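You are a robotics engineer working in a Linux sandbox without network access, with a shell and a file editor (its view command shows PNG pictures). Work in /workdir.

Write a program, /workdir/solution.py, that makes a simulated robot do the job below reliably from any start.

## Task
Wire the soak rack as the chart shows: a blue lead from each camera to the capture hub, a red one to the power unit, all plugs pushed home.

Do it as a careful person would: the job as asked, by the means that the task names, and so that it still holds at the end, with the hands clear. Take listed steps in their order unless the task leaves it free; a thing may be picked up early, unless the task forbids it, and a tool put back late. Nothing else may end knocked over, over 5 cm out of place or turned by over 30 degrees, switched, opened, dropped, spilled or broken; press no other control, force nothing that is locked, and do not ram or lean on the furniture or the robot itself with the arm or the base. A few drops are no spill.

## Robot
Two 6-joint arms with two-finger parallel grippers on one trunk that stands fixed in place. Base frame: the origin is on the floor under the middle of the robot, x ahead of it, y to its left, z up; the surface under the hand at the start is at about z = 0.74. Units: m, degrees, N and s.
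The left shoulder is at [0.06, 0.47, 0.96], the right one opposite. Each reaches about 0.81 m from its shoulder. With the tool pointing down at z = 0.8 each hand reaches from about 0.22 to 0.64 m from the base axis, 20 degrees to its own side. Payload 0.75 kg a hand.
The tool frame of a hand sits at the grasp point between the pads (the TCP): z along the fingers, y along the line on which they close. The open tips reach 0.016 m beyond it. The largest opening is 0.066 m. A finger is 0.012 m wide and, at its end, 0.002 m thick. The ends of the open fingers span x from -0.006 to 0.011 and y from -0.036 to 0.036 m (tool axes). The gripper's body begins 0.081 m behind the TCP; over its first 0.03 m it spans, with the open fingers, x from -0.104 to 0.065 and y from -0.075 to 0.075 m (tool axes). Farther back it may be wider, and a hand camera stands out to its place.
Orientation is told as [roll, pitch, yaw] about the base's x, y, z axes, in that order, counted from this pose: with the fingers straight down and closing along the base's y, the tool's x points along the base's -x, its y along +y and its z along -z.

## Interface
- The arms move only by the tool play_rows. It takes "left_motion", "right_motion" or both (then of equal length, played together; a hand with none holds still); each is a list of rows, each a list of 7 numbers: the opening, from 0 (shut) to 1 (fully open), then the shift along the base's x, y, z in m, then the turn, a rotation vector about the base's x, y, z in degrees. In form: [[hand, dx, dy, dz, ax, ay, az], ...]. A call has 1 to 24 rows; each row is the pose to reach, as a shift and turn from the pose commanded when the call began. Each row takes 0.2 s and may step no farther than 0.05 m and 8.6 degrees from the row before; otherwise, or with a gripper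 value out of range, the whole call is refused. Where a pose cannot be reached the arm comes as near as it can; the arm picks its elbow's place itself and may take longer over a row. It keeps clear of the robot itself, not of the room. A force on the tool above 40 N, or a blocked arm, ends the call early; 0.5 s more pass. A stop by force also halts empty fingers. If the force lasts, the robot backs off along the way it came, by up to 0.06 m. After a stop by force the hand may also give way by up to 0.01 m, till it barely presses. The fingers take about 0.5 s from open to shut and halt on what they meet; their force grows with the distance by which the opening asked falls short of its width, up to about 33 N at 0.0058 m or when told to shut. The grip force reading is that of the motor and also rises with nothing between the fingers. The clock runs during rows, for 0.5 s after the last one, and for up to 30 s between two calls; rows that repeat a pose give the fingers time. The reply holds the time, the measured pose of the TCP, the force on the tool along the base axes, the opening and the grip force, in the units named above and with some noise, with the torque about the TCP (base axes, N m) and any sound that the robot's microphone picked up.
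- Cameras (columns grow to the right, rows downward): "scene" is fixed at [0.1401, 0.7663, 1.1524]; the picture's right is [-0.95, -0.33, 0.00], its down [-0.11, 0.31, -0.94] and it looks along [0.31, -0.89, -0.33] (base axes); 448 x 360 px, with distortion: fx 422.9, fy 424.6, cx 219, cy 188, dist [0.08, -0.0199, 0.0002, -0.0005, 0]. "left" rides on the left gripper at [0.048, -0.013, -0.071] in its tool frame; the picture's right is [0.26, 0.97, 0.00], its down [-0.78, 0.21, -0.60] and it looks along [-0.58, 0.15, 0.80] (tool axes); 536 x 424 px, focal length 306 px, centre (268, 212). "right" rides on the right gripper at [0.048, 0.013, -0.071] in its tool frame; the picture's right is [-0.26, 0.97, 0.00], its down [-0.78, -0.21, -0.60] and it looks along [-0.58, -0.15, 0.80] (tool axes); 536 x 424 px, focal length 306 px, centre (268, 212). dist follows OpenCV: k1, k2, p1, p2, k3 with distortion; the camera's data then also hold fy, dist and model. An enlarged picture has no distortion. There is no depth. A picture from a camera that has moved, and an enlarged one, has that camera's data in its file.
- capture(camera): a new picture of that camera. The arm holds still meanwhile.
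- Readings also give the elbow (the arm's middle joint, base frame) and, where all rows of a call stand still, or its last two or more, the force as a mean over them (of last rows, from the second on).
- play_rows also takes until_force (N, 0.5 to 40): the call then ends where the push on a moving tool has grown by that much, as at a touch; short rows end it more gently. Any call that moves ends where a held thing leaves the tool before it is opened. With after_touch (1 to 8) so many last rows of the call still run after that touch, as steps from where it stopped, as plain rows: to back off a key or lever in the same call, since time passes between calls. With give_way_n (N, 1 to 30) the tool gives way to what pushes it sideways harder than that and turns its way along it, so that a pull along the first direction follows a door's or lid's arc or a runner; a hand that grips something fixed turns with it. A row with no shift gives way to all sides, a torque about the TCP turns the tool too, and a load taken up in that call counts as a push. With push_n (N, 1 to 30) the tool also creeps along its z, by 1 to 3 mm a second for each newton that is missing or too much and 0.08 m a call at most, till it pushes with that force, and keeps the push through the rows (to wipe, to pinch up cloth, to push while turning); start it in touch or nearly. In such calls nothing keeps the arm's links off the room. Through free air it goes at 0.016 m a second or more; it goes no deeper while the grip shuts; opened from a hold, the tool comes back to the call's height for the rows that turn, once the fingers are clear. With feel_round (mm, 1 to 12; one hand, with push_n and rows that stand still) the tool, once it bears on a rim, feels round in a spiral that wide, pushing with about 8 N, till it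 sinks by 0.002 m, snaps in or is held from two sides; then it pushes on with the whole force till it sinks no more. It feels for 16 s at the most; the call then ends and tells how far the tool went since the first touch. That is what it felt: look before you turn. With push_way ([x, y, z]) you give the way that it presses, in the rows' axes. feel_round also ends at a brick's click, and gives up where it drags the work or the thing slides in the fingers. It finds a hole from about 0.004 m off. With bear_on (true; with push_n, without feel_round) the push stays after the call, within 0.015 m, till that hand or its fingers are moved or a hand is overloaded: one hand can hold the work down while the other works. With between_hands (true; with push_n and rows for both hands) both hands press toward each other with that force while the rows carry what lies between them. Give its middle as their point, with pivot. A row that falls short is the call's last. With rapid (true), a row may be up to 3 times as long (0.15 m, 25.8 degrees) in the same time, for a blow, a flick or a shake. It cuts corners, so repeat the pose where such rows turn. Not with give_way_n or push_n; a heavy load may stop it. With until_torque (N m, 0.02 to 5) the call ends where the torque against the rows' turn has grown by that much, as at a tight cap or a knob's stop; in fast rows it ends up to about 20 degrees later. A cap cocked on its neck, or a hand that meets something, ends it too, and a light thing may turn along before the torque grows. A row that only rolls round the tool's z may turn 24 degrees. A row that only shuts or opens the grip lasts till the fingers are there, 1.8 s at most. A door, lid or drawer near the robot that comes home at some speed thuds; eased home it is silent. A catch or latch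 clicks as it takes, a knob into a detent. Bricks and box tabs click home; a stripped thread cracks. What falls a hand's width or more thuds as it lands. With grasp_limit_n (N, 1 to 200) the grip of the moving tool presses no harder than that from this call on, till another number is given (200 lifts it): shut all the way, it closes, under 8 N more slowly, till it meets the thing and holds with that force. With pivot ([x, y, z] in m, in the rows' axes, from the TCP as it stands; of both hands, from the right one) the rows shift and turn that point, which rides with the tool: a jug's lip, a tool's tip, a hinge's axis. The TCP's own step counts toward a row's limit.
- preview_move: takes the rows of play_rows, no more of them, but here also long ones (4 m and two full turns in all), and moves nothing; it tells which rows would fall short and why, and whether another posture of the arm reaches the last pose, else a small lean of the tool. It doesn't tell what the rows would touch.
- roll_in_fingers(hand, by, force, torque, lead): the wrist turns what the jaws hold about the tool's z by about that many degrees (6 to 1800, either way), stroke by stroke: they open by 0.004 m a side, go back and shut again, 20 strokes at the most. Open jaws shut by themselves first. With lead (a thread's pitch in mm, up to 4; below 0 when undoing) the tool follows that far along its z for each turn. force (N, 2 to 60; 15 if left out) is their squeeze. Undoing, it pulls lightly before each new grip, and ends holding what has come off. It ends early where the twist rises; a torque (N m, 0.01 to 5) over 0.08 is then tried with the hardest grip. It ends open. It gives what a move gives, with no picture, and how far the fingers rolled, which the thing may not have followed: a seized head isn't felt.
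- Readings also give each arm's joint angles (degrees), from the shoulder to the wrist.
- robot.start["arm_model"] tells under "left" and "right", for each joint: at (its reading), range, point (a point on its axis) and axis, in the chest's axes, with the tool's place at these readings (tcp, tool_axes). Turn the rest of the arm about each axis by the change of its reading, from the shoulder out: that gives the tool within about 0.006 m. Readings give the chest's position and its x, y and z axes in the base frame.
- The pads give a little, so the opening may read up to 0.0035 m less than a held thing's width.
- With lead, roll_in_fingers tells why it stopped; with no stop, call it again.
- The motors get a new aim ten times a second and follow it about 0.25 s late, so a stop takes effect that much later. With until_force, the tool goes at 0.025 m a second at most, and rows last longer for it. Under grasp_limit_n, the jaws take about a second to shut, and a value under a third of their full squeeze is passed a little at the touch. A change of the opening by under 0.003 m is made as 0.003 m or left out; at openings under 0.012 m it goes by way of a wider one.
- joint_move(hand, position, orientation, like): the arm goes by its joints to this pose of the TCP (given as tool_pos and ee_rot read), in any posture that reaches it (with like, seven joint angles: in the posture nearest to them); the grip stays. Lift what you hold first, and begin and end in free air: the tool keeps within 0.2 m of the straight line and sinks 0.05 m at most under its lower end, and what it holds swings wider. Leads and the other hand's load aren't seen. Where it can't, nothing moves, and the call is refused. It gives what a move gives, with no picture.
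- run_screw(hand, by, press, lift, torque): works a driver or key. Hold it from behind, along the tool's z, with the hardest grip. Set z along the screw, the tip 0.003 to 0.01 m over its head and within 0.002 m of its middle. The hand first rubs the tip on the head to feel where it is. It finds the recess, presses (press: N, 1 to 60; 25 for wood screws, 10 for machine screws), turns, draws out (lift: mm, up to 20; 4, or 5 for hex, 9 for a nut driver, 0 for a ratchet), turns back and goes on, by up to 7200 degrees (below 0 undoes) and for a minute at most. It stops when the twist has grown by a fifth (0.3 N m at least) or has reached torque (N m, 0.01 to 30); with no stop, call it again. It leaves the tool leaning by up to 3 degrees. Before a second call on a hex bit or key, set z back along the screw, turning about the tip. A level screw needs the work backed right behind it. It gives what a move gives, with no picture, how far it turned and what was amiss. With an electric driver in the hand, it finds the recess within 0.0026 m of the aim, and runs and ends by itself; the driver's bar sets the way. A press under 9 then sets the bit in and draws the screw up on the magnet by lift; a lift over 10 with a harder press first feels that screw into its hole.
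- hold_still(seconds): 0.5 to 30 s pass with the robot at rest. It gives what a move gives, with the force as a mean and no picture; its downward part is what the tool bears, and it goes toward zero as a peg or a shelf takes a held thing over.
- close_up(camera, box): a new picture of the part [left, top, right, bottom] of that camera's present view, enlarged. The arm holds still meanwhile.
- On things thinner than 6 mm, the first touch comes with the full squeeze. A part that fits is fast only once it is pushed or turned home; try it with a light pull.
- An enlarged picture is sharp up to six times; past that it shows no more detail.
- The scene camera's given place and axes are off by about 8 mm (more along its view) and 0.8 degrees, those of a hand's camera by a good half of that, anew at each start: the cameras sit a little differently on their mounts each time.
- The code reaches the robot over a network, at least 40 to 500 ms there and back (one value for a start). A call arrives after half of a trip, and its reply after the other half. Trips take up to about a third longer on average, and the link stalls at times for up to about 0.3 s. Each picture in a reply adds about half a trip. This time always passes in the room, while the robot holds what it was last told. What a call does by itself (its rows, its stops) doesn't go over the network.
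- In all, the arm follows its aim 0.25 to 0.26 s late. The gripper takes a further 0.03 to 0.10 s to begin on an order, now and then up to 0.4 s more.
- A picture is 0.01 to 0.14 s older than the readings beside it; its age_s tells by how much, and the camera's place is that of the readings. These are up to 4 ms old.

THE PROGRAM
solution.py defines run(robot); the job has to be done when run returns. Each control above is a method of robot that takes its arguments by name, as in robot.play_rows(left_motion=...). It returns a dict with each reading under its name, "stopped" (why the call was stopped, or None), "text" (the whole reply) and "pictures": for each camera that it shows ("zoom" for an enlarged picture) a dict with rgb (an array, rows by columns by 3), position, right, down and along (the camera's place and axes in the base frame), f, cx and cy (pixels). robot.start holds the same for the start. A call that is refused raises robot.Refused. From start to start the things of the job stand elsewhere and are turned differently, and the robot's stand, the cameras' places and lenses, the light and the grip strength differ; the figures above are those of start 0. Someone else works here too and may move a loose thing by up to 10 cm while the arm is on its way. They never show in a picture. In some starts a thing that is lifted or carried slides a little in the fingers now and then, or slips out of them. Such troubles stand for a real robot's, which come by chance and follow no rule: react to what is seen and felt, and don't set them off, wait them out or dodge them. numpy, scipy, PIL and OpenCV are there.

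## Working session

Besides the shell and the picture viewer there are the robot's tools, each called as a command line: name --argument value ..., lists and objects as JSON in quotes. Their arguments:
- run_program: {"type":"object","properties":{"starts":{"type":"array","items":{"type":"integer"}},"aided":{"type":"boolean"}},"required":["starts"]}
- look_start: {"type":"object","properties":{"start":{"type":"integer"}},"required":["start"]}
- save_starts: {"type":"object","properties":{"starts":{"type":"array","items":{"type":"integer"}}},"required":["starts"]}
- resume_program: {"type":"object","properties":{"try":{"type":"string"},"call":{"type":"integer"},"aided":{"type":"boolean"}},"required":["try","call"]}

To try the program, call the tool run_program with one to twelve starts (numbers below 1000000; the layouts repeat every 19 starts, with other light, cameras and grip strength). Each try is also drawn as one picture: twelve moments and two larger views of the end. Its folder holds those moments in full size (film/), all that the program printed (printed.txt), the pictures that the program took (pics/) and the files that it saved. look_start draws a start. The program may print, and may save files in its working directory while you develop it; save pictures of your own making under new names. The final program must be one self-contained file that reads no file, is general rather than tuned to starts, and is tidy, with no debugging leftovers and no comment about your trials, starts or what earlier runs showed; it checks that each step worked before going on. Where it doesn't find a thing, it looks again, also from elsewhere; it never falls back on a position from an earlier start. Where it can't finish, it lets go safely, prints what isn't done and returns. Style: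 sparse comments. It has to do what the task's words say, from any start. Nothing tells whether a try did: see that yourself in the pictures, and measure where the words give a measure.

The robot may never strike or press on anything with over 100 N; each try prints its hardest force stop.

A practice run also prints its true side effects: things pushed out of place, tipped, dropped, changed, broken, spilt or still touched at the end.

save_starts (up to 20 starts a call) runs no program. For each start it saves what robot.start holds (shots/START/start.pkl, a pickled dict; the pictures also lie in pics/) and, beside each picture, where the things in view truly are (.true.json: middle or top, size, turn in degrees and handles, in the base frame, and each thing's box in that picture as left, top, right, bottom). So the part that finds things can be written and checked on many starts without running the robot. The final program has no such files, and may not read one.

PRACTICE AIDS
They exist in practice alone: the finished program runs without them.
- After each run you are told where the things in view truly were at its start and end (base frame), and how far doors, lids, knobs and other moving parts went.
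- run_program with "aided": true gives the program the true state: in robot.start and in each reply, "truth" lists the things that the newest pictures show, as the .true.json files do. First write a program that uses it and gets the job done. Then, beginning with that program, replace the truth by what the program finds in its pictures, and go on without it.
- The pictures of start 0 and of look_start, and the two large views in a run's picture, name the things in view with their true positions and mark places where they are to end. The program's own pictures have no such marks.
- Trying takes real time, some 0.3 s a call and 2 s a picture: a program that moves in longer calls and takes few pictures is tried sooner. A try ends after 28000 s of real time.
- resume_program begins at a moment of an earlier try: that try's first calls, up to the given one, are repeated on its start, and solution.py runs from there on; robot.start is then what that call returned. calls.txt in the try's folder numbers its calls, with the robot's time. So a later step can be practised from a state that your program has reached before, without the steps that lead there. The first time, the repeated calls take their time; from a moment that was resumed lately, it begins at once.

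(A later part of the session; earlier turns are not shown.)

```bash
cd /workdir && cat src/p1_geometry.py src/p2_bench.py src/p3_model.py
```

```text
"""Wires the soak rack as its chart shows.

All planning is done in the bench frame: origin on the table under the middle of the rack's
face, x into the rack, y to the left, z up. Each arm calibrates itself to that frame on the
labels printed on the boxes, and keeps doing so with every picture that it takes.
"""
import base64
import contextlib
import functools
import itertools
import zlib
from typing import NamedTuple

import cv2
import numpy as np
from scipy.optimize import linear_sum_assignment


# Geometry

def rot(vector):
    return cv2.Rodrigues(np.asarray(vector, float))[0]


def rotvec(matrix):
    return cv2.Rodrigues(np.ascontiguousarray(matrix[:3, :3]))[0].ravel()


def pose(turn=None, place=(0, 0, 0)):
    out = np.eye(4)
    if turn is not None:
        out[:3, :3] = turn
    out[:3, 3] = place
    return out


def euler(roll, pitch, yaw):
    r, p, y = np.radians([roll, pitch, yaw])
    return rot([0, 0, y]) @ rot([0, p, 0]) @ rot([r, 0, 0])


def angles(R):
    """Roll, pitch and yaw."""
    return np.degrees(np.arctan2([R[2, 1], -R[2, 0], R[1, 0]], [R[2, 2], np.hypot(*R[:2, 0]), R[0, 0]]))


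def inverse(T):
    return pose(T[:3, :3].T, -T[:3, :3].T @ T[:3, 3])


def apply(T, points):
    return np.asarray(points, float) @ T[:3, :3].T + T[:3, 3]


def twist(goal, now):
    """Shift and turn that take one pose to another."""
    return np.r_[goal[:3, 3] - now[:3, 3], rotvec(goal[:3, :3] @ now[:3, :3].T)]


def moved(T, step):
    turn = rot(step[3:]) @ T[:3, :3] if len(step) > 3 else T[:3, :3]
    return pose(turn, T[:3, 3] + step[:3])


def heading(T):
    return angles(T)[2]


def wrap(degrees):
    return (degrees + 180) % 360 - 180


norm = np.linalg.norm
DOWN = np.diag([-1.0, 1, -1])


def tint(rgb, colour):
    """Positive on things of that colour, near zero on grey ones, negative on the mat."""
    own, green = rgb[..., 2 if colour == "blue" else 0], rgb[..., 1]
    return (own - green) / (own + green + 6)


class View:
    """A picture with the pose of its camera."""

    def __init__(self, picture, T):
        self.rgb = picture["rgb"]
        self.f = picture["f"]
        self.centre = np.array([picture["cx"], picture["cy"]]) - 0.5
        self.size = np.array(self.rgb.shape[1::-1])
        self.smooth = cv2.GaussianBlur(self.rgb.astype(np.float32), (0, 0), 0.7)
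        self.T = T

    def local(self, points):
        return (np.asarray(points, float) - self.T[:3, 3]) @ self.T[:3, :3]

    def project(self, points):
        c = self.local(points)
        return c[..., :2] / np.maximum(c[..., 2:], 1e-3) * self.f + self.centre

    def slopes(self, points):
        """Change of the points' pixels as the points move."""
        c = self.local(points)
        d = np.zeros((len(c), 2, 3))
        d[:, 0, 0] = d[:, 1, 1] = 1
        d[:, :, 2] = -c[:, :2] / c[:, 2:]
        return (self.f / c[:, 2])[:, None, None] * d @ self.T[:3, :3].T

    def flatten(self, image, origin, across, down, size):
        """The image as it lies on a plane, whose pixel steps are across and down."""
        K = np.array([[self.f, 0, self.centre[0]], [0, self.f, self.centre[1]], [0, 0, 1]])
        H = K @ self.T[:3, :3].T @ np.c_[across, down, np.asarray(origin) - self.T[:3, 3]]
        return cv2.warpPerspective(image, H, size, flags=cv2.INTER_LINEAR | cv2.WARP_INVERSE_MAP)


def camera_pose(picture):
    axes = np.c_[picture["right"], picture["down"], picture["along"]]
    return pose(rot(rotvec(axes)), picture["position"])


def sample(image, pixels):
    pixels = np.asarray(pixels, np.float32)
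    return cv2.remap(image, pixels[..., 0], pixels[..., 1], cv2.INTER_LINEAR,
                     borderMode=cv2.BORDER_REPLICATE)


# The bench and its labels

SOCKET_Z = 0.0323
BOX_TOP = SOCKET_Z + 0.0344
BOX_Y = {"blue": 0.240, "red": -0.240}
PORT_PITCH = 0.034
BAY_PITCH = 0.070
CAMERAS = "ABCD"
BOXES = np.array([[[0, -0.32, 0], [0.09, 0.32, BOX_TOP]], [[0.015, -0.135, 0], [0.09, 0.135, 0.112]]])

GLYPH_HEIGHT = 32
GLYPH_WIDTHS = {"1": 22, "2": 22, "3": 22, "4": 25, "A": 31, "B": 29, "C": 30, "D": 29,
                "DATA": 114, "POWER": 163, "CAPTURE": 210, "HUB": 94, "UNIT": 92}
GLYPH_BITS = (
    "eNqNlj3O3DYQhkegEbkwzAsESx/hA9JsESyv5HRbCCKDFClzBPsmUZ3mu0CAsEsZIhUNMJy8Q1Jeaf/gBR7sH8n5"
    "e2dEtZAZgfZkjEBkTmAGE+AHLwcI/z9j9OS0H9h4xdaP7LwGhgtZzuQ+JXImUTFpyDapZPKYTDHRMgfjeAHeWIZP"
    "Bf4lMkMgSzQsox8izk3GY6NX2XlVnB9KJnJ5XGxqmDSGStbByrmOvxRXuGKzyya5NEYbifQCPJEFztPAnhTQwPyD"
    "KF498Qgrox+T9iaO3sILhz1M+o9HOSJCBiq6v5PquZH/WNKLj4yPiBIpQeDyEQnAx0/E2RAHi8WGMkA6iCMohhz/"
    "LsWBm/UIVJDT+qWdq7jZqfYUP3ld8vWcrCvIZUAuw+w4FugAuawgnzgquIQ8tpyaWN2BcVSfg2Z4D3OIL9ugs9TM"
    "ERVobUbtrJAa5pr+/0nWyh7Zixpks0A0i4IeVFReLYMfPHzKj2ItYrzbqnq5ZS4N+Ab/RF+wY5PN2Jrgf9StTovE"
    "hWKQxPkjkiy5uIf4vTI9QOISIPBioWsTRrGV9MbeIPZcaRnZv74DB4AjlCwAWDgiVOhC9umuK8cnBHkgtwDqyOcE"
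    "yqmu0U1G0D7HekYN0oIRDOUIf89E7wHdY+pIHTo3OZme7FsRG/uYWGIqtVdc1dQmJksuoC8g9xlgziAmgF7ZxeR6"
    "TEONqfchlZ6/95hM6Z6/85jnPERKD5g6swJjJPdbxOmhI+0p4wSR3JSOmuJbnyx62ydRJ5lv0EQWbUwN0Ys93/bH"
    "Tkuu68hG9MhGt6rpqMqD1PLVhapfYZG6CQFkyV0grjpqmqp1MJd6oBY4V2wEW/dgFRxysVPPSrUGw3qO4q4l1d+t"
    "nFPkf6xbWk1Da8jY/Dpepexl02+847+Sx3CaVDidN0zy27hsOWxov6nGmfzpY9PD4aZUzH9udH1Bc5LaT3fIlURJ"
    "ZXxnYZkVBzdyrLOQf8VY+qUYHgo0MiMjJ0jpHelYp1Sfn1UbZjtDF3U9Q+uMSRvyRRNXs1NhdiqZnUljfo6LCjI/"
    "N6G+odZ/h1Yn3eqkeg+iqGo3V9Brufed9F/Y959pjzlfxSD9q7Z6Gkrr832+P8CHdX7wbU/maUiYE53hlrnjkHv3"
    "Kv3YetIAjZ4c4U7t/v6avoH5wTyrM0J8erL33HV87Pr90PQkz6sAIkjbmbnJy6lzfcey/XdZI4+2lfqsArHjLfPN"
    "2Hlp9utd7oYfvpRZ5lmnzredrkXL5aJltWr5tQiGfwa+6hnLDkOuWtr3kv1L/Cz37M+4s6Fnd8x7ao/vufTwNPiq"
    "+7fQ8JHefe8e2Km8/l3aFfDb+KjDm23deaNPW+t2d1ZJnZd7dW61rnc112v6DCe6+MlrsZk7qSM6Ci/Ht3RnbhX3"
    "BJl/Z9zxVqYHSF0wm0HE/S83vcndD+h6n17vf6Nvc4EXvhNzy5Paxu2u4l+/8/r83+xPndhzWvv6Qbxfr36d7Prk"
    "sfWZvGAURTybcrvimDoYQvuhrdxqdHtWi+PGbu73z3szq9h/P9/cdeZ+AbmGh1rTa52t9sWGh5OU+zn/AwV3U0Q=")


def load_stencils():
    bits = np.unpackbits(np.frombuffer(zlib.decompress(base64.b64decode(GLYPH_BITS)), np.uint8))
    sheet = bits.reshape(-1, GLYPH_HEIGHT).T
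    cuts = np.cumsum(list(GLYPH_WIDTHS.values()))[:-1]
    shapes = dict(zip(GLYPH_WIDTHS, np.split(sheet, cuts, axis=1)))
    shapes["slot"] = np.pad(np.zeros((26, 61)), 3, constant_values=1)
    shapes["jack"] = np.abs(np.hypot(*(np.mgrid[:32, :32] - 15.5)) - 14.4) < 1.6
    return {name: np.pad(shape.astype(np.float32), 7) for name, shape in shapes.items()}


def port_y(colour, number):
    return BOX_Y[colour] + (2.5 - number) * PORT_PITCH


def bay_y(camera, colour=None):
    side = {"blue": 0.5, "red": -0.5, None: 0}[colour]
    return (1.5 - CAMERAS.index(camera)) * BAY_PITCH + side * PORT_PITCH


def list_labels():
    """Each label's stencil name, its centre, and its steps for one stencil pixel."""
    labels = []

    def front(name, y, above, height):
        e = height / GLYPH_HEIGHT
        labels.append((name, *np.array([[0, y, SOCKET_Z + above], [0, -e, 0], [0, 0, -e]])))

    def top(name, y, x, height):
        e = height / GLYPH_HEIGHT
        labels.append((name, *np.array([[x, y, BOX_TOP], [0, -e, 0], [-e, 0, 0]])))

    for colour, shape, height in (("blue", "slot", 0.0071), ("red", "jack", 0.0079)):
        for number, aside in zip(range(1, 5), (-0.0002, 0.0002, 0.0002, 0.0001)):
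            y = port_y(colour, number)
            front(str(number), y + aside, 0.0211, 0.0134)
            top(str(number), y + aside, 0.0143, 0.0163)
            front(shape, y, 0, height)
        for camera in CAMERAS:
            front(shape, bay_y(camera, colour), 0, height)
    for camera in CAMERAS:
        front(camera, bay_y(camera), 0.0231, 0.0133)
        top(camera, bay_y(camera), 0.0124, 0.0163)
        front("DATA", bay_y(camera, "blue"), -0.01685, 0.0059)
        front("POWER", bay_y(camera, "red"), -0.01685, 0.0046)
    top("CAPTURE", BOX_Y["blue"] + 0.0190, 0.0504, 0.0113)
    top("HUB", BOX_Y["blue"] - 0.0396, 0.0504, 0.0113)
    top("POWER", BOX_Y["red"] + 0.0230, 0.0505, 0.0130)
    top("UNIT", BOX_Y["red"] - 0.0350, 0.0505, 0.0133)
    return labels


STENCILS = load_stencils()
LABELS = list_labels()


def label_scores(view, white, label, reach):
    """How well a label matches at each shift from where it is expected."""
    name, centre, across, down = label
    stencil = STENCILS[name]
    h, w = stencil.shape
    frame = np.array([[0, 0], [w, 0], [w, h], [0, h]]) - 0.5
    corners = centre + np.outer(frame[:, 0] - (w - 1) / 2, across)
    corners += np.outer(frame[:, 1] - (h - 1) / 2, down)
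    if view.local(corners)[:, 2].min() < 0.02:
        return None
    px = view.project(corners)
    lo, hi = np.floor(px.min(0)).astype(int), np.ceil(px.max(0)).astype(int) + 1
    a, b = np.maximum(lo - reach, 0), np.minimum(hi + reach, view.size)
    area = cv2.contourArea(px.astype(np.float32), True)
    if (b - a < hi - lo + 2).any() or area < 7 * norm(np.diff(px[:3], axis=0), axis=1).max():
        return None
    fine = 3 if area < 6000 else 1
    H = cv2.getPerspectiveTransform(frame.astype(np.float32),
                                    ((px - lo + 0.5) * fine - 0.5).astype(np.float32))
    size = tuple(int(v) for v in hi - lo)
    both = cv2.warpPerspective(np.dstack([stencil, np.ones_like(stencil)]), H,
                               (size[0] * fine, size[1] * fine))
    both = cv2.resize(both, size, interpolation=cv2.INTER_AREA)
    scores = cv2.matchTemplate(white[a[1]:b[1], a[0]:b[0]],
                               cv2.GaussianBlur(both[..., 0], (0, 0), 0.7), cv2.TM_CCOEFF_NORMED,
                               mask=(both[..., 1] > 0.5).astype(np.float32))
    scores[~(np.abs(scores) < 1.001)] = 0
    out = np.zeros((2 * reach + 1,) * 2, np.float32)
    x, y = a - lo + reach
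    out[y:y + scores.shape[0], x:x + scores.shape[1]] = scores
    return out


def peak(scores):
    """Place of the best score from the middle, to a fraction of a pixel, and that score."""
    y, x = np.unravel_index(np.argmax(scores), scores.shape)
    n = np.pad(scores, 1)[y:y + 3, x:x + 3].astype(float)
    slope = np.array([n[1, 2] - n[1, 0], n[2, 1] - n[0, 1]]) / 2
    mixed = (n[2, 2] + n[0, 0] - n[0, 2] - n[2, 0]) / 4
    bend = np.array([[n[1, 2] + n[1, 0] - 2 * n[1, 1], mixed],
                     [mixed, n[2, 1] + n[0, 1] - 2 * n[1, 1]]])
    if (n == 0).any() or np.linalg.det(bend) < 1e-9:
        return np.zeros(2), 0
    step = np.clip(np.linalg.solve(bend, slope), -1, 1)
    return np.array([x, y]) - step - (len(scores) - 1) / 2, n[1, 1]


def fit_camera(view, points, pixels, expected, spread):
    """Moves the view's camera to fit; returns the errors and the fit's normal equations."""
    prior = np.linalg.inv(spread)
    for soft in (20, 8, 3, 1.5, 1, 1, 1):
        slopes = view.slopes(points)
        J = -np.concatenate([slopes, np.cross((points - view.T[:3, 3])[:, None], slopes)], 2)
        error = pixels - view.project(points)
        weight = 1 / (1 + (norm(error, axis=1) / soft) ** 2) / 0.35 ** 2
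        info = np.einsum("n,nia,nib->ab", weight, J, J)
        pull = np.einsum("n,nia,ni->a", weight, J, error)
        step = np.linalg.solve(info + prior, pull + prior @ twist(expected, view.T))
        view.T = moved(view.T, step)
    return norm(error, axis=1), info, pull - info @ step


def find_labels(view, spread):
    """Corrects the view's camera pose, known within the covariance spread, on the labels."""
    expected = view.T
    white = cv2.GaussianBlur(view.rgb.min(2).astype(np.float32), (0, 0), 0.5)
    distance = max(0.08, norm(view.T[[0, 2], 3] - [0, SOCKET_Z]))
    doubt = np.sqrt(np.diag(spread))
    reach = int(np.clip(2.5 * view.f * np.hypot(doubt[:3].max() / distance, doubt[3:].max()), 8, 60))
    if reach > 16:
        maps = [(label, label_scores(view, white, label, reach)) for label in LABELS
                if label[0] not in ("slot", "jack")]
        maps = [(label, m) for label, m in maps if m is not None]
        if len(maps) < 3:
            return 0, None, None
        votes = sum(cv2.dilate(np.clip(m - 0.5, 0, 1) ** 2, np.ones((17, 17))) for _, m in maps)
        y, x = np.unravel_index(np.argmax(cv2.GaussianBlur(votes, (0, 0), 3)), votes.shape)
        window = np.zeros_like(votes)
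        window[max(0, y - 12):y + 13, max(0, x - 12):x + 13] = 1
        hits = [(label[1], *peak(m * window)) for label, m in maps]
        hits = [(point, view.project(point) + shift) for point, shift, s in hits if s > 0.68]
        if len(hits) < 3:
            return 0, None, None
        fit_camera(view, *map(np.array, zip(*hits)), expected, spread)
    for near in (min(reach, 12), 4):
        hits = []
        for label in LABELS:
            scores = label_scores(view, white, label, near)
            shift, score = (None, 0) if scores is None else peak(scores)
            if score > (0.66 if label[0] in ("slot", "jack") else 0.8):
                hits.append((label[1], view.project(label[1]) + shift))
        if not hits:
            view.T = expected
            return 0, None, None
        errors, info, pull = fit_camera(view, *map(np.array, zip(*hits)), expected, spread)
    return int((errors < 1.5).sum()), info, pull


# Arm model

JOINTS = [0, 1, 3, 4, 5, 6]
# Unknowns: joint offsets, camera mount, the bench's pose, sag of the joints, link lengths.
PRIOR = np.r_[0.025, 0.012, 0.012, 0.06, 0.03, 0.06, [0.005] * 3, [0.008] * 3,
              0.04, 0.04, 0.01, 0.004, 0.004, 0.03, 0.002, 0.002, 0.01, 0.002, 0.002]
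PLAY = np.radians([0.05, 0.05, 0.07, 0.12, 0.12, 0.12])


def read_pose(reply, side):
    return pose(euler(*reply[f"{side}_ee_rot"]) @ DOWN, reply[f"{side}_tool_pos"])


class Model:
    """Kinematics of one arm, as read and as it truly stands in the bench frame."""

    def __init__(self, start, side):
        data = start["arm_model"][side]
        self.at = np.radians(data["at"])[JOINTS]
        self.limits = np.radians(data["range"])[JOINTS]
        self.axes = np.array(data["axis"])[JOINTS]
        self.axes /= norm(self.axes, axis=1, keepdims=True)
        self.points = np.array(data["point"])[JOINTS] + start["chest position"]
        self.tool = pose(rot(rotvec(np.array(data["tool_axes"]).T)),
                         np.add(data["tcp"], start["chest position"]))
        self.mount = inverse(read_pose(start, side)) @ camera_pose(start["pictures"][side])
        self.bench = np.eye(4)
        self.unknowns = np.zeros(len(PRIOR))
        self.spread = np.diag(PRIOR ** 2)
        self.play = np.zeros(6)
        self.sightings = []

    def chain(self, q):
        """The tool's pose in the base frame, with the joints' axes and places."""
        R, t = np.eye(3), np.zeros(3)
        axes, points = np.empty((2, 6, 3))
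        for k, (axis, point) in enumerate(zip(self.axes, self.points)):
            axes[k], points[k] = R @ axis, R @ point + t
            R = R @ rot(axis * (q[k] - self.at[k]))
            t = points[k] - R @ point
        return pose(R, t) @ self.tool, axes, points

    def read(self, q):
        T, axes, points = self.chain(q)
        return T, np.r_[np.cross(axes, T[:3, 3] - points).T, axes.T]

    def true(self, q):
        """The tool's pose in the bench frame and its Jacobian."""
        T, axes, points, _, _ = self.corrected(q, self.play)
        return T, np.r_[np.cross(axes, T[:3, 3] - points).T, axes.T]

    @staticmethod
    def loads(T, axes, points):
        """Gravity's torque on the shoulder, the elbow and the wrist."""
        masses = np.array([points[2], points[4], T[:3, 3]]) * [[7], [7], [4]]
        arms = np.cumsum(masses[::-1], 0)[::-1] - points[[1, 2, 4]] * [[18], [11], [4]]
        return arms[:, 0] * axes[[1, 2, 4], 1] - arms[:, 1] * axes[[1, 2, 4], 0]

    def corrected(self, q, play):
        u = self.unknowns
        loads = self.loads(*self.chain(q))
        q = q + u[:6] + play
        q[[1, 2, 4]] += u[18:21] * loads
        T, axes, points = self.chain(q)
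        B = self.base()
        points = apply(B, points)
        links = np.array([points[2] - points[1], points[4] - points[2]])
        links /= norm(links, axis=1, keepdims=True)
        return moved(B @ T, u[21:23] @ links), axes @ B[:3, :3].T, points, loads, links

    def base(self):
        return pose(rot(self.unknowns[15:18]), self.unknowns[12:15]) @ self.bench

    def stretch(self, goal):
        """Distance from the shoulder to the wrist at a pose of the tool."""
        wrist = apply(goal @ inverse(self.tool), self.points[4])
        return norm(wrist - apply(self.base(), self.points[1]))

    def lens(self):
        """The camera's pose in the tool frame."""
        return moved(self.mount, self.unknowns[6:12])

    def camera(self, q, play):
        """The camera's pose, and how it moves with the unknowns and with the joints."""
        T, axes, points, loads, links = self.corrected(q, play)
        C = T @ self.lens()
        J = np.r_[np.cross(axes, C[:3, 3] - points).T, axes.T]
        H = np.zeros((6, len(PRIOR)))
        H[:, :6] = J
        H[:3, 6:9] = H[3:, 9:12] = T[:3, :3]
        H[:, 12:18] = np.eye(6)
        H[:3, 15:18] = np.cross(np.eye(3), C[:3, 3] - self.unknowns[12:15]).T
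        H[:, 18:21] = J[:, [1, 2, 4]] * loads
        H[:3, 21:23] = links.T
        return C, H, J

    def solve(self, goal, q, forward):
        """Joint angles near q for a pose, and the distance and angle left over."""
        for _ in range(25):
            T, J = forward(q)
            error = twist(goal, T) * [1, 1, 1, 0.2, 0.2, 0.2]
            J = J * np.array([1, 1, 1, 0.2, 0.2, 0.2])[:, None]
            step = np.linalg.solve(J.T @ J + 1e-5 * np.eye(6), J.T @ error)
            if norm(error) < 2e-5 or np.abs(step).max() < 1e-5:
                break
            q = q + step * min(1, 0.25 / np.abs(step).max())
            q = np.clip(q, *self.limits.T)
        return q, norm(error)

    def view(self, picture, q, learn=True):
        """The picture with its camera placed in the bench frame, and the count of labels seen."""
        q, _ = self.solve(camera_pose(picture) @ inverse(self.mount), q, self.read)
        C, H, J = self.camera(q, np.zeros(6))
        noise = (J * PLAY ** 2) @ J.T + np.diag([2e-4] * 3 + [5e-4] * 3) ** 2
        view = View(picture, C)
        view.labels, info, pull = find_labels(view, H @ self.spread @ H.T + noise)
        if learn and view.labels >= (1 if len(self.sightings) > 3 else 6):
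            soften = np.linalg.inv(np.eye(6) + info @ noise)
            self.sightings.append((q, view.T, soften @ info, soften @ pull))
            self.calibrate()
            C, _, J = self.camera(q, np.zeros(6))
            self.play = PLAY ** 2 * (J.T @ soften @ (info @ twist(view.T, C) + pull))
        elif learn:
            view.T, self.play = C, np.zeros(6)
        return view

    def calibrate(self):
        for _ in range(4 if len(self.sightings) < 8 else 1):
            normal, right = np.diag(PRIOR ** -2), -self.unknowns / PRIOR ** 2
            for q, seen, info, pull in self.sightings:
                C, H, _ = self.camera(q, np.zeros(6))
                error = twist(seen, C)
                weight = 1 / (1 + error @ info @ error / 60) if len(self.sightings) >= 8 else 1
                normal = normal + weight * H.T @ info @ H
                right = right + weight * H.T @ (info @ error + pull)
            self.spread = np.linalg.inv(normal)
            self.unknowns = self.unknowns + self.spread @ right

    def find_bench(self, picture, q):
        """Searches a picture for the boxes, wherever they stand ahead."""
        best, found = 0, None
        for x, y in itertools.product((0.54, 0.48, 0.60), sorted(np.arange(-4, 5) * 0.05, key=abs)):
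            self.bench = pose(None, [-x, -y, -0.74])
            count = self.view(picture, q, learn=False).labels
            if count > best:
                best, found = count, self.bench
            if best >= 16:
                break
        self.bench = found if best >= 8 else np.eye(4)
        return best >= 8
```

```bash
cd /workdir && cat src/p4_plugs.py src/p5_arm.py
```

```text
# Plugs. A plug's frame sits where the metal leaves the body, with x along the metal.

SIZES = {"blue": (0.016, 0.010, 0.0018), "red": (0.012, 0.012, 0.001)}  # width, height, edge
BODY = 0.028
NECK = 0.010
METAL = 0.010


def plug_parts(colour, width, height, edge):
    """Points on the convex parts of a plug: body, strain relief, start of the cable, metal."""
    a = np.radians(np.arange(0, 360, 10))
    quarter = np.radians(np.arange(0, 91, 15))

    def ring(x, radius):
        return np.c_[np.full(len(a), x), radius * np.cos(a), radius * np.sin(a)]

    rims = [(x, edge * np.cos(b)) for b in quarter
            for x in (edge * (np.sin(b) - 1), edge * (1 - np.sin(b)) - BODY)]
    if colour == "red":
        body = np.vstack([ring(x, width / 2 - edge + r) for x, r in rims])
        metal = np.vstack([ring(0, 0.0028), ring(METAL, 0.0028)])
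    else:
        out = np.sign(ring(0, 1) + 1e-9) * [0, width / 2 - edge, height / 2 - edge]
        body = np.vstack([ring(x, r) + out for x, r in rims])
        metal = np.array(list(itertools.product((0, METAL), (-0.006, 0.006), (-0.0023, 0.0023))))
    end = -BODY - NECK
    return (body, np.vstack([ring(-BODY, 0.0039), ring(end, 0.0025)]),
            np.vstack([ring(end, 0.0026), ring(end - 0.02, 0.004)]), metal)


PARTS = {colour: plug_parts(colour, *size) for colour, size in SIZES.items()}


def outline(view, colour, T, against_metal=True):
    """Points along a plug's outline in a view, with their outward directions in the picture."""
    hulls = []
    from_behind = apply(inverse(T), view.T[:3, 3])[0] < 0
    for part in PARTS[colour][:3 if against_metal and from_behind else 4]:
        points = apply(T, part)
        px = view.project(points).astype(np.float32)
        order = cv2.convexHull(px, returnPoints=False).ravel()
        hulls.append((points[order], px[order]))
    spacing = view.f * 0.0008 / max(0.03, view.local(T[:3, 3])[2])
    found = []
    for k, (points, px) in enumerate(hulls[:2]):
        sides = np.roll(px, -1, 0) - px
        ends = np.r_[0, np.cumsum(norm(sides, axis=1))]
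        at = np.arange(0, ends[-1], max(spacing, 1.5))
        i = np.searchsorted(ends, at, "right") - 1
        share = ((at - ends[i]) / np.diff(ends)[i])[:, None]
        keep = np.ones(len(at), bool)
        for _, other in hulls[:k] + hulls[k + 1:]:
            keep &= [cv2.pointPolygonTest(other, p.tolist(), True) < -spacing * 0.7
                     for p in px[i] + share * sides[i]]
        normals = sides[i] @ [[0, -1], [1, 0]] / np.diff(ends)[i, None]
        found.append(np.c_[points[i] + share * (np.roll(points, -1, 0) - points)[i], normals][keep])
    found = np.vstack(found)
    return found[:, :3], found[:, 3:]


def find_edges(view, colour, px, normals, reach, any_ground):
    """Distance from each point to the nearest edge of something of the plug's colour."""
    steps = np.arange(-reach - 3, reach + 3.1, 0.5)
    rgb = sample(view.smooth, px[:, None] + steps[:, None] * normals[:, None])
    tints, steps = tint(rgb, colour), steps[6:-6]
    inside, outside = tints[:, :-12], tints[:, 12:]
    strength = tints[:, 4:-8] - tints[:, 8:-4]
    if any_ground:
        light = np.log(rgb.sum(2) + 20)
        strength = np.maximum(strength, 0) + 0.25 * np.abs(light[:, 4:-8] - light[:, 8:-4])
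        usable = (inside > 0.07) & (outside < inside) & (strength > 0.035)
    else:
        usable = (inside > 0.12) & (outside < 0.08) & (strength > 0.08)
    rows = np.arange(len(px))
    best = np.argmax(usable * strength / (1 + (steps / reach) ** 2), axis=1)
    change = rgb[:, 4:-8] - rgb[:, 8:-4]
    slope = np.einsum("nsc,nc->ns", change, change[rows, best])
    slope *= np.abs(steps - steps[best, None]) <= 2.5
    slope = np.clip(slope - 0.5 * slope.max(1, keepdims=True), 0, None)
    return slope @ steps / (slope.sum(1) + 1e-9), usable[rows, best]


def fit_plug(view, colour, T, doubt, search, free, any_ground=False):
    """Fits a plug's pose to its outline. Doubt is the expected error along and about its axes.

    Returns the pose and the share of the outline in plain view that was found.
    """
    centre = pose(None, [-BODY / 2, 0, 0])
    T = expected = T @ centre
    axes = np.kron(np.eye(2), T[:3, :3])
    prior = axes @ np.diag(np.asarray(doubt, float) ** -2) @ axes.T
    for reach in np.geomspace(search, 0.0007, 9):
        scale = view.f / max(0.03, view.local(T[:3, 3])[2])
        points, normals = outline(view, colour, T @ inverse(centre), any_ground)
        px = view.project(points)
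        seen = ((px > 3) & (px < view.size - 4)).all(1)
        seen &= sample(free, (px + 2 * normals)[None])[0] > 0.5
        if seen.sum() < 0.25 * len(seen):
            return expected @ inverse(centre), 0.0
        points, normals, px = points[seen], normals[seen], px[seen]
        error, usable = find_edges(view, colour, px, normals, max(2, round(reach * scale)), any_ground)
        soft = max(0.7, reach * scale / 6)
        weight = usable / (1 + (error / soft) ** 2) / (4 * soft ** 2)
        slope = np.einsum("ni,nia->na", normals, view.slopes(points))
        J = np.c_[slope, np.cross(points - T[:3, 3], slope)]
        T = moved(T, np.linalg.solve((J.T * weight) @ J + prior,
                                     (J.T * weight) @ error + prior @ twist(expected, T)))
    hits = usable & (np.abs(error) < max(1.0, 0.0002 * scale))
    return T @ inverse(centre), hits.sum() / max(len(hits), 0.6 * len(seen))


def best_fit(view, colour, guesses, doubt, fingers, oddness=lambda T: 0):
    """The best fit in a close view from these first guesses; an odd pose has to fit better."""
    free, fits = unhidden(view, fingers), []
    for T in guesses:
        fits.append(fit_plug(view, colour, T, doubt, 0.003, free, True))
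        if fits[-1][1] - oddness(fits[-1][0]) > 0.9:
            break
    return max(fits, key=lambda fit: fit[1] - oddness(fit[0]))


def refit(view, colour, T):
    """The fit of a loose plug near this pose; it may lean on a cable or be rolled by its own."""
    def oddness(fit):
        return (colour == "blue") * abs(roll_of(fit)) / 500 + 8 * max(0, middle(fit)[2] - middle(T)[2] - 0.003)

    guesses = [varied(T, x=x) for x in (0, -0.004, 0.004)] + [varied(T, z=0.004)]
    if colour == "blue":
        guesses += [varied(T, z=0.002, roll=roll) for roll in (20, -20, 45, -45, 90)]
    return best_fit(view, colour, guesses, [0.004, 0.003, 0.002, 0.2, 0.1, 0.1], view.fingers, oddness)


def seek_leaning(view, colour, others):
    """The fit of a plug in any attitude, as when a cable holds it up, on a view's thickest spot."""
    rack = np.array(list(itertools.product(*BOXES[0].T)))
    free = unhidden(view, [*view.fingers, rack, *(plug.hull() for plug in others)])
    mask = (tint(view.smooth, colour) > 0.09) * free
    thick = cv2.distanceTransform(np.pad(mask, 1).astype(np.uint8), cv2.DIST_L2, 5)[1:-1, 1:-1]
    _, parts = cv2.connectedComponents((thick > 0.8 * thick.max()).astype(np.uint8))
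    spot = np.argwhere(parts == parts.flat[np.argmax(thick)]).mean(0)[::-1]
    eye, ray = view.T[:3, 3], view.T[:3, :3] @ [*(spot - view.centre) / view.f, 1]
    rolls, guesses = (0, 45, -45, 90) if colour == "blue" else (0,), []
    for pitch, roll, yaw in itertools.product((0, 25, -25, 45, 65), rolls, range(0, 360, 20)):
        centre = eye + ray * (0.008 + 0.0003 * abs(pitch) - eye[2]) / ray[2]
        guesses.append(pose(euler(roll, pitch, yaw), centre) @ pose(None, [BODY / 2, 0, 0]))
    if thick.max() < 0.0038 * view.f / view.local(centre)[2]:
        return guesses[0], 0.0
    return best_fit(view, colour, guesses, [0.005] * 3 + [0.2] * 3, view.fingers,
                    lambda T: 20 * max(0, abs(lowest(colour, T) - 0.003) - 0.005))


def lowest(colour, T):
    return apply(T, np.vstack([*PARTS[colour][:2], PARTS[colour][3]]))[:, 2].min()


def turned_round(T):
    return T @ pose(euler(0, 0, 180), [-BODY, 0, 0])


def varied(T, x=0, z=0, roll=0, pitch=0):
    """A plug's pose shifted and turned about its middle."""
    centre = pose(None, [-BODY / 2, 0, 0])
    return T @ centre @ pose(euler(roll, pitch, 0), [x, 0, z]) @ inverse(centre)


def lying(colour, x, y, yaw):
    """Pose of a plug that lies on the table with the middle of its body at x, y."""
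    return pose(euler(0, 0, yaw), [x, y, SIZES[colour][1] / 2]) @ pose(None, [BODY / 2, 0, 0])


def roll_of(T, near=0):
    """A plug is the same either way up; of its two rolls, the one nearest to this."""
    return near + (angles(T)[0] - near + 90) % 180 - 90


def middle(T):
    return apply(T, [-BODY / 2, 0, 0])


def plug_stencils(colour):
    x, y = np.mgrid[32:-33:-1, 32:-33:-1] * 0.001
    half = SIZES[colour][0] / 2
    stencils = []
    for a in np.radians(np.arange(0, 360, 10)):
        along, aside = x * np.cos(a) + y * np.sin(a), np.abs(y * np.cos(a) - x * np.sin(a))
        body = (np.abs(along) < BODY / 2) & (aside < half)
        neck = (along < -BODY / 2) & (along > -0.028) & (aside < 0.0025)
        nose = (along > 0.018) & (along < 0.026) & (aside < 0.004)
        flanks = (np.abs(along) < 0.021) & (np.abs(aside - half - 0.005) < 0.002)
        stencils.append(sum(weight * part / part.sum() for weight, part in
                            ((0.7, body), (0.3, neck), (-0.2, nose), (-0.6, flanks))))
    return np.array(stencils, np.float32)


PLUG_STENCILS = {colour: plug_stencils(colour) for colour in SIZES}
PLAN_CORNER, PLAN_SIZE = np.array([0.15, 0.58]), (1160, 550)


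def plan_view(view, image, height=0.005):
    """The image as a plan of the table, at a millimetre a pixel with the rack at the top."""
    return view.flatten(image, [*PLAN_CORNER, height], [0, -0.001, 0], [-0.001, 0, 0], PLAN_SIZE)


def unhidden(view, hulls):
    """Mask of the pixels that these convex things leave free."""
    free = np.ones(view.size[::-1], np.float32)
    for hull in hulls:
        if view.local(hull)[:, 2].max() > 0.02:
            cv2.fillConvexPoly(free, cv2.convexHull(view.project(hull).astype(np.int32)), 0)
    return free


def behind_boxes(view):
    """Outline in the plan of the part of the table that the boxes cover or hide."""
    eye = view.T[:3, 3]
    corners = np.array(list(itertools.product((-0.003, 0.15), (-0.323, 0.323), (0.005, BOX_TOP + 0.002))))
    cast = eye + (corners - eye) * (eye[2] - 0.005) / np.maximum(eye[2] - corners[:, 2:], 0.02)
    return cv2.convexHull(((PLAN_CORNER - cast[:, :2]) * 1000)[:, ::-1].astype(np.int32))


def find_plugs(view, colour, hulls=()):
    """Loose plugs in a view, each with the share of its outline that was found."""
    free = unhidden(view, [*view.fingers, *hulls])
    plan = plan_view(view, np.clip(tint(view.smooth, colour) / 0.16, 0, 1) * free)
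    cv2.fillConvexPoly(plan, behind_boxes(view), 0)
    plan[:33] = plan[-33:] = plan[:, :33] = plan[:, -33:] = 0
    depth = cv2.distanceTransform((plan > 0.5).astype(np.uint8), cv2.DIST_L2, 5)
    rows, columns = np.nonzero((depth[::2, ::2] > 4.4) & (depth[::2, ::2] < 16))
    if not len(rows):
        return []
    windows = np.lib.stride_tricks.sliding_window_view(plan, (65, 65))
    stencils = PLUG_STENCILS[colour].reshape(36, -1)
    scores = windows[2 * rows - 32, 2 * columns - 32].reshape(len(rows), -1) @ stencils.T
    places = PLAN_CORNER - 0.002 * np.c_[rows, columns]
    found = []
    for _ in range(14):
        k, turn = np.unravel_index(np.argmax(scores), scores.shape)
        if scores[k, turn] < 0.5:
            break
        guesses = [lying(colour, *places[k], 10 * turn + flip) for flip in (0, 180)
                   if scores[k, (turn + flip // 10) % 36] > scores[k, turn] - 0.2]
        fits = [fit_plug(view, colour, T, [0.006, 0.004, 0.001, 0.05, 0.05, 0.2], 0.005, free) for T in guesses]
        if colour == "blue" and max(share for _, share in fits) < 0.8:  # it may stand on its edge
            for guess, roll in itertools.product(guesses, (90, 45, -45)):
                T, share = fit_plug(view, colour, varied(guess, z=0.003, roll=roll),
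                                    [0.006, 0.004, 0.001, 0.2, 0.05, 0.2], 0.005, free)
                if share > 0.85 and middle(T)[0] < -BODY / 2:
                    fits.append((lying(colour, *middle(T)[:2], heading(T)), share - 0.2))
        found.append(max(fits, key=lambda fit: fit[1]))
        scores[norm(places - places[k], axis=1) < 0.011] = 0
    return distinct(found)


def distinct(found):
    """The best of the finds at each place."""
    kept = []
    for T, share in sorted(found, key=lambda find: -find[1]):
        apart = [np.abs(apply(inverse(other), middle(T)) + [BODY / 2, 0, 0]) for other, _ in kept]
        if share > 0.5 and not any(x < 0.024 and y < 0.008 for x, y, _ in apart):
            kept.append((T, share))
    return kept


# The chart

def read_chart(view):
    """The columns of the chart that a view shows whole, each as a score and its entries."""
    down = -0.001 * euler(0, 30, 0)[:, 2]
    flat = view.flatten(view.rgb, [0.19, 0.35, 0.15] - 170 * down, [0, -0.001, 0], down, (700, 280))
    ink = 255 - flat.min(2).astype(np.float32)
    paper = cv2.dilate(cv2.blur(flat, (3, 3)), np.ones((25, 25))).astype(np.float32)
    balanced = 200 * (flat + np.float32(20)) / (paper + 20)
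    columns = {}
    for column, names in (("camera", CAMERAS), ("blue", "1234"), ("red", "1234")):
        best = 0.8
        for scale in (0.92, 0.98, 1.04, 1.1):
            scores = {}
            for name in names:
                stencil = cv2.resize(STENCILS[name][3:-3], None, fx=scale, fy=scale)
                h, w = stencil.shape
                padded = np.pad(ink, ((h // 2, h), (w // 2, w)), "edge")
                score = cv2.matchTemplate(padded, cv2.GaussianBlur(stencil, (0, 0), 1),
                                          cv2.TM_CCOEFF_NORMED)[:280, :700]
                if column != "camera":
                    score *= cv2.blur(tint(balanced, column), (21, 29)) > 0.02
                scores[name] = cv2.dilate(score, np.ones((9, 11)))
            pitch = round(44 * scale)
            for order in itertools.permutations(names):
                score = np.min([scores[name][k * pitch:280 - (3 - k) * pitch]
                                for k, name in enumerate(order)], 0).max()
                if score > best:
                    best, columns[column] = score, (score, order)
    return columns


# Moving an arm

FULL_OPENING = 0.066
STIFFNESS = 1.3 * np.array([43, 265, 227, 78, 37, 10.4])
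UNITS = np.array([1, 1, 1] + [180 / np.pi] * 3)
FINGERTIP = np.array([0.003, 0, 0.016])
FINGER = np.array([[x, y, z] for z, xs, ys in ((0.0168, (-0.0035, 0.0095), (0.0, 0.0035)),
                                               (-0.055, (-0.017, 0.021), (0.006, 0.033)))
                   for x in xs for y in ys])
PALM = np.array([[x, y, -0.081] for x in np.linspace(-0.104, 0.065, 7) for y in (-0.075, 0, 0.075)])
HEELS = np.array([[0.065, 0, -0.081], [0, 0.075, -0.081], [0, -0.075, -0.081]])


class Failed(Exception):
    """A step did not work."""


def tool(place, pitch=0, yaw=0, roll=0):
    """A tool pose; a pitch below zero leans the fingers forward."""
    return pose(euler(roll, 0, yaw) @ euler(0, pitch, 0) @ DOWN, place)


@functools.cache
def hand_points(opening):
    """Points on the outside of the gripper, in the tool frame."""
    finger = np.vstack(np.linspace(FINGER[:4], FINGER[4:], 13)) + [0, opening / 2, 0]
    return np.vstack([PALM, finger * [1.2, 1, 1], finger * [1.2, -1, 1]])


class Arm:
    """Drives the soft joints to poses in the bench frame, allowing for sag and friction."""

    def __init__(self, robot, side):
        self.robot, self.side = robot, side
        self.sign = 1 if side == "left" else -1
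        self.model = Model(robot.start, side)
        self.grip = 1.0
        self.snapped = self.popped = False
        self.note(robot.start)
        self.rest, self.bias = self.q.copy(), np.zeros(6)
        self.guess_aim()

    def guess_aim(self):
        """At the start and after a stop, the pose that the robot is told to hold is not known."""
        self.way, self.trim = np.zeros((2, 6))
        self.aim = self.q + self.lag(self.q, self.way) + self.bias
        self.adrift = True

    def anchor(self):
        """Makes the aim the robot's commanded pose, which rows can only shift."""
        T = self.model.read(self.aim)[0]
        with contextlib.suppress(self.robot.Refused):
            self.note(self.robot.joint_move(hand=self.side, position=T[:3, 3].tolist(),
                                            orientation=angles(T[:3, :3] @ DOWN).tolist(),
                                            like=list(self.reading("joint angles"))))
            self.adrift = bool(self.reply["stopped"])
            log('      anchor', self.side, np.degrees(self.q - self.aim), self.reply['stopped'])  #D

    def note(self, reply):
        self.reply = reply
        q = np.radians(self.reading("joint angles"))[JOINTS]
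        self.q, _ = self.model.solve(read_pose(reply, self.side), q, self.model.read)
        heard = "".join(line for line in reply["text"].splitlines() if line.startswith("heard"))
        self.snapped |= "snap" in heard or "click" in heard
        self.popped |= "pop" in heard

    def reading(self, name):
        return self.reply[f"{self.side}_{name}"]

    @property
    def T(self):
        return self.model.true(self.q)[0]

    def lag(self, q, way):
        """How far the joints trail their aims when they move that way."""
        shoulder, elbow, wrist = self.model.loads(*self.model.chain(q))
        friction = np.array([0.07, 0.1 * shoulder, 0.42, 0.18, 0.2, 0.22])
        return np.radians(way * friction + [0, -0.25 * shoulder, -0.4 * elbow, 0, 1.5 * wrist, 0])

    def ease(self, goal, opening=0.028):
        """Degrees by which a pose stays clear of joint limits, full stretch and a straight wrist."""
        if self.model.stretch(goal) > 0.605 or apply(goal, HEELS)[:, 2].min() < 0.024:
            return -90
        points = apply(goal, hand_points(opening))[:, None]
        if ((points > BOXES[:, 0]) & (points < BOXES[:, 1] + 0.004)).all(2).any():
            return -90
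        q, error = self.model.solve(goal, self.rest, self.model.true)
        d = np.degrees(q)
        room = np.degrees(np.abs(self.model.limits - q[:, None])).min()
        return -90 if error > 1e-4 else min(room, (d[2] - 20) / 2, d[4] * np.cos(q[3]))

    def play(self, aims):
        """Sends aims for the joints as rows, with more put in wherever a row would be too long."""
        rows = [self.aim]
        for aim in aims:
            step = twist(self.model.read(aim)[0], self.model.read(rows[-1])[0])
            count = int(max(norm(step[:3]) / 0.045, norm(step[3:]) / 0.125)) + 1
            rows.extend(np.linspace(rows[-1], aim, count + 1)[1:])
        for k in range(1, len(rows), 24):
            first = self.model.read(self.aim)[0]
            motion = [[self.grip, *(twist(self.model.read(row)[0], first) * UNITS).tolist()]
                      for row in rows[k:k + 24]]
            self.note(self.robot.play_rows(**{f"{self.side}_motion": motion}))
            self.aim = rows[k:k + 24][-1]
            if 'heard' in self.reply['text']: log('      ', [l for l in self.reply['text'].splitlines() if l.startswith('heard')])  #D
            if self.reply["stopped"]:
                log('      STOP', self.reply['stopped'][:70], fmt(self.T), self.reading('ft_force'))  #D
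                self.guess_aim()
                raise Failed(f"the {self.side} arm {self.reply['stopped']}")

    def route(self, goals, pace):
        """Joint angles for each row of a straight path through the goals, with a soft end."""
        path, times, last = [self.q], [0], self.T
        for goal in goals:
            whole = twist(goal, last)
            count = int(max(norm(whole[:3]) / 0.015, norm(whole[3:]) / 0.06)) + 1
            for share in np.arange(1, count + 1) / count:
                q, error = self.model.solve(moved(last, whole * share), path[-1], self.model.true)
                if error > 0.015:
                    raise Failed(f"a pose is out of the {self.side} arm's reach")
                times.append(times[-1] + max(norm(whole[:3]) / count / pace, 1e-6,
                                             norm(whole[3:]) / count / 0.08,
                                             np.abs(q - path[-1]).max() / 0.1))
                path.append(q)
            last = goal
        count = int(np.ceil(times[-1])) + (3 if times[-1] > 2 else 1)
        speeds = np.minimum(np.minimum(np.arange(1, count + 1) / 2, np.arange(count, 0, -1) / 4), 1)
        at = np.cumsum(speeds) / speeds.sum() * times[-1]
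        return np.array([np.interp(at, times, joint) for joint in np.transpose(path)]).T

    def go(self, *goals, pace=0.03, steady=False):
        """Moves through the goals; steady keeps each joint leaning on its friction as it was."""
        path = self.route(goals, pace)
        far = np.abs(path[-1] - self.q).max() > 0.25
        aims, last = [], self.q
        for k, q in enumerate(path, 1):
            turning = (np.abs(q - last) > 8e-4) & (not steady)
            self.way = np.where(turning, np.sign(q - last), self.way)
            last = np.where(turning, q, last)
            aims.append(q + self.lag(q, self.way) + self.bias + self.trim * (1 - far * k / len(path)))
        self.play(aims + aims[-1:])
        if self.adrift:
            return self.anchor()
        T, J = self.model.true(self.q)
        J = J * np.array([1, 1, 1, 0.2, 0.2, 0.2])[:, None]
        error = twist(goals[-1], T) * [1, 1, 1, 0.2, 0.2, 0.2]
        miss = np.clip(np.linalg.solve(J.T @ J + 0.002 * np.eye(6), J.T @ error), -0.02, 0.02)
        if far:
            self.bias, self.trim = self.bias + 0.15 * miss, 0.3 * miss
        else:
            self.trim = np.clip(self.trim + 0.6 * miss, -0.03, 0.03)

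    def settle(self, goal, within, tries=3):
        for _ in range(tries):
            error = twist(goal, self.T)
            if norm(error[:3]) < within and norm(error[3:]) < 20 * within:
                return
            self.go(goal, pace=0.005)

    def lean(self, direction):
        """Readies the joints' friction for a slow move that way."""
        speeds = np.linalg.lstsq(self.model.true(self.q)[1], [*direction, 0, 0, 0], rcond=None)[0]
        self.way = np.clip(speeds / 0.4, -1, 1)

    def press(self, goal, force, point):
        """Moves toward the goal with the aims set so far beyond it that they bear a force along x."""
        q, _ = self.model.solve(goal, self.q, self.model.true)
        T, J = self.model.true(q)
        push = np.array([force, 0, 0])
        load = J.T @ np.r_[push, np.cross(point - T[:3, 3], push)] / STIFFNESS
        aim = q + self.lag(q, self.way) + self.bias + self.trim + load
        count = int(np.abs(aim - self.aim).max() / 0.015) + 2
        self.play([*np.linspace(self.aim, aim, count + 1)[1:], aim])

    def slacken(self):
        """Takes all load off the hand where it stands."""
        self.way = np.zeros(6)
        self.press(self.T, 0, self.T[:3, 3])

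    def set_opening(self, width):
        self.grip = float(min(1, width / FULL_OPENING))
        self.play([self.aim] * 3)

    def look(self):
        picture = self.robot.capture(camera=self.side)["pictures"][self.side]
        self.view = self.model.view(picture, self.q)
        self.view.tool = self.view.T @ inverse(self.model.lens())
        finger = FINGER + [0, self.reading("opening") / 2, 0]
        self.view.fingers = [apply(self.view.tool, finger * [1, side, 1])
                             for side in (-self.sign, self.sign)]  # the nearer one first
        return self.view

    def zoom(self, point, factor=3):
        """An enlarged picture around a point; look() comes first."""
        half = self.view.size / 2 / factor
        centre = np.clip(self.view.project(point), half, self.view.size - half)
        box = [int(v) for v in (*(centre - half), *(centre + half))]
        view = View(self.robot.close_up(camera=self.side, box=box)["pictures"]["zoom"], self.view.T)
        view.tool, view.fingers = self.view.tool, self.view.fingers
        return view
```

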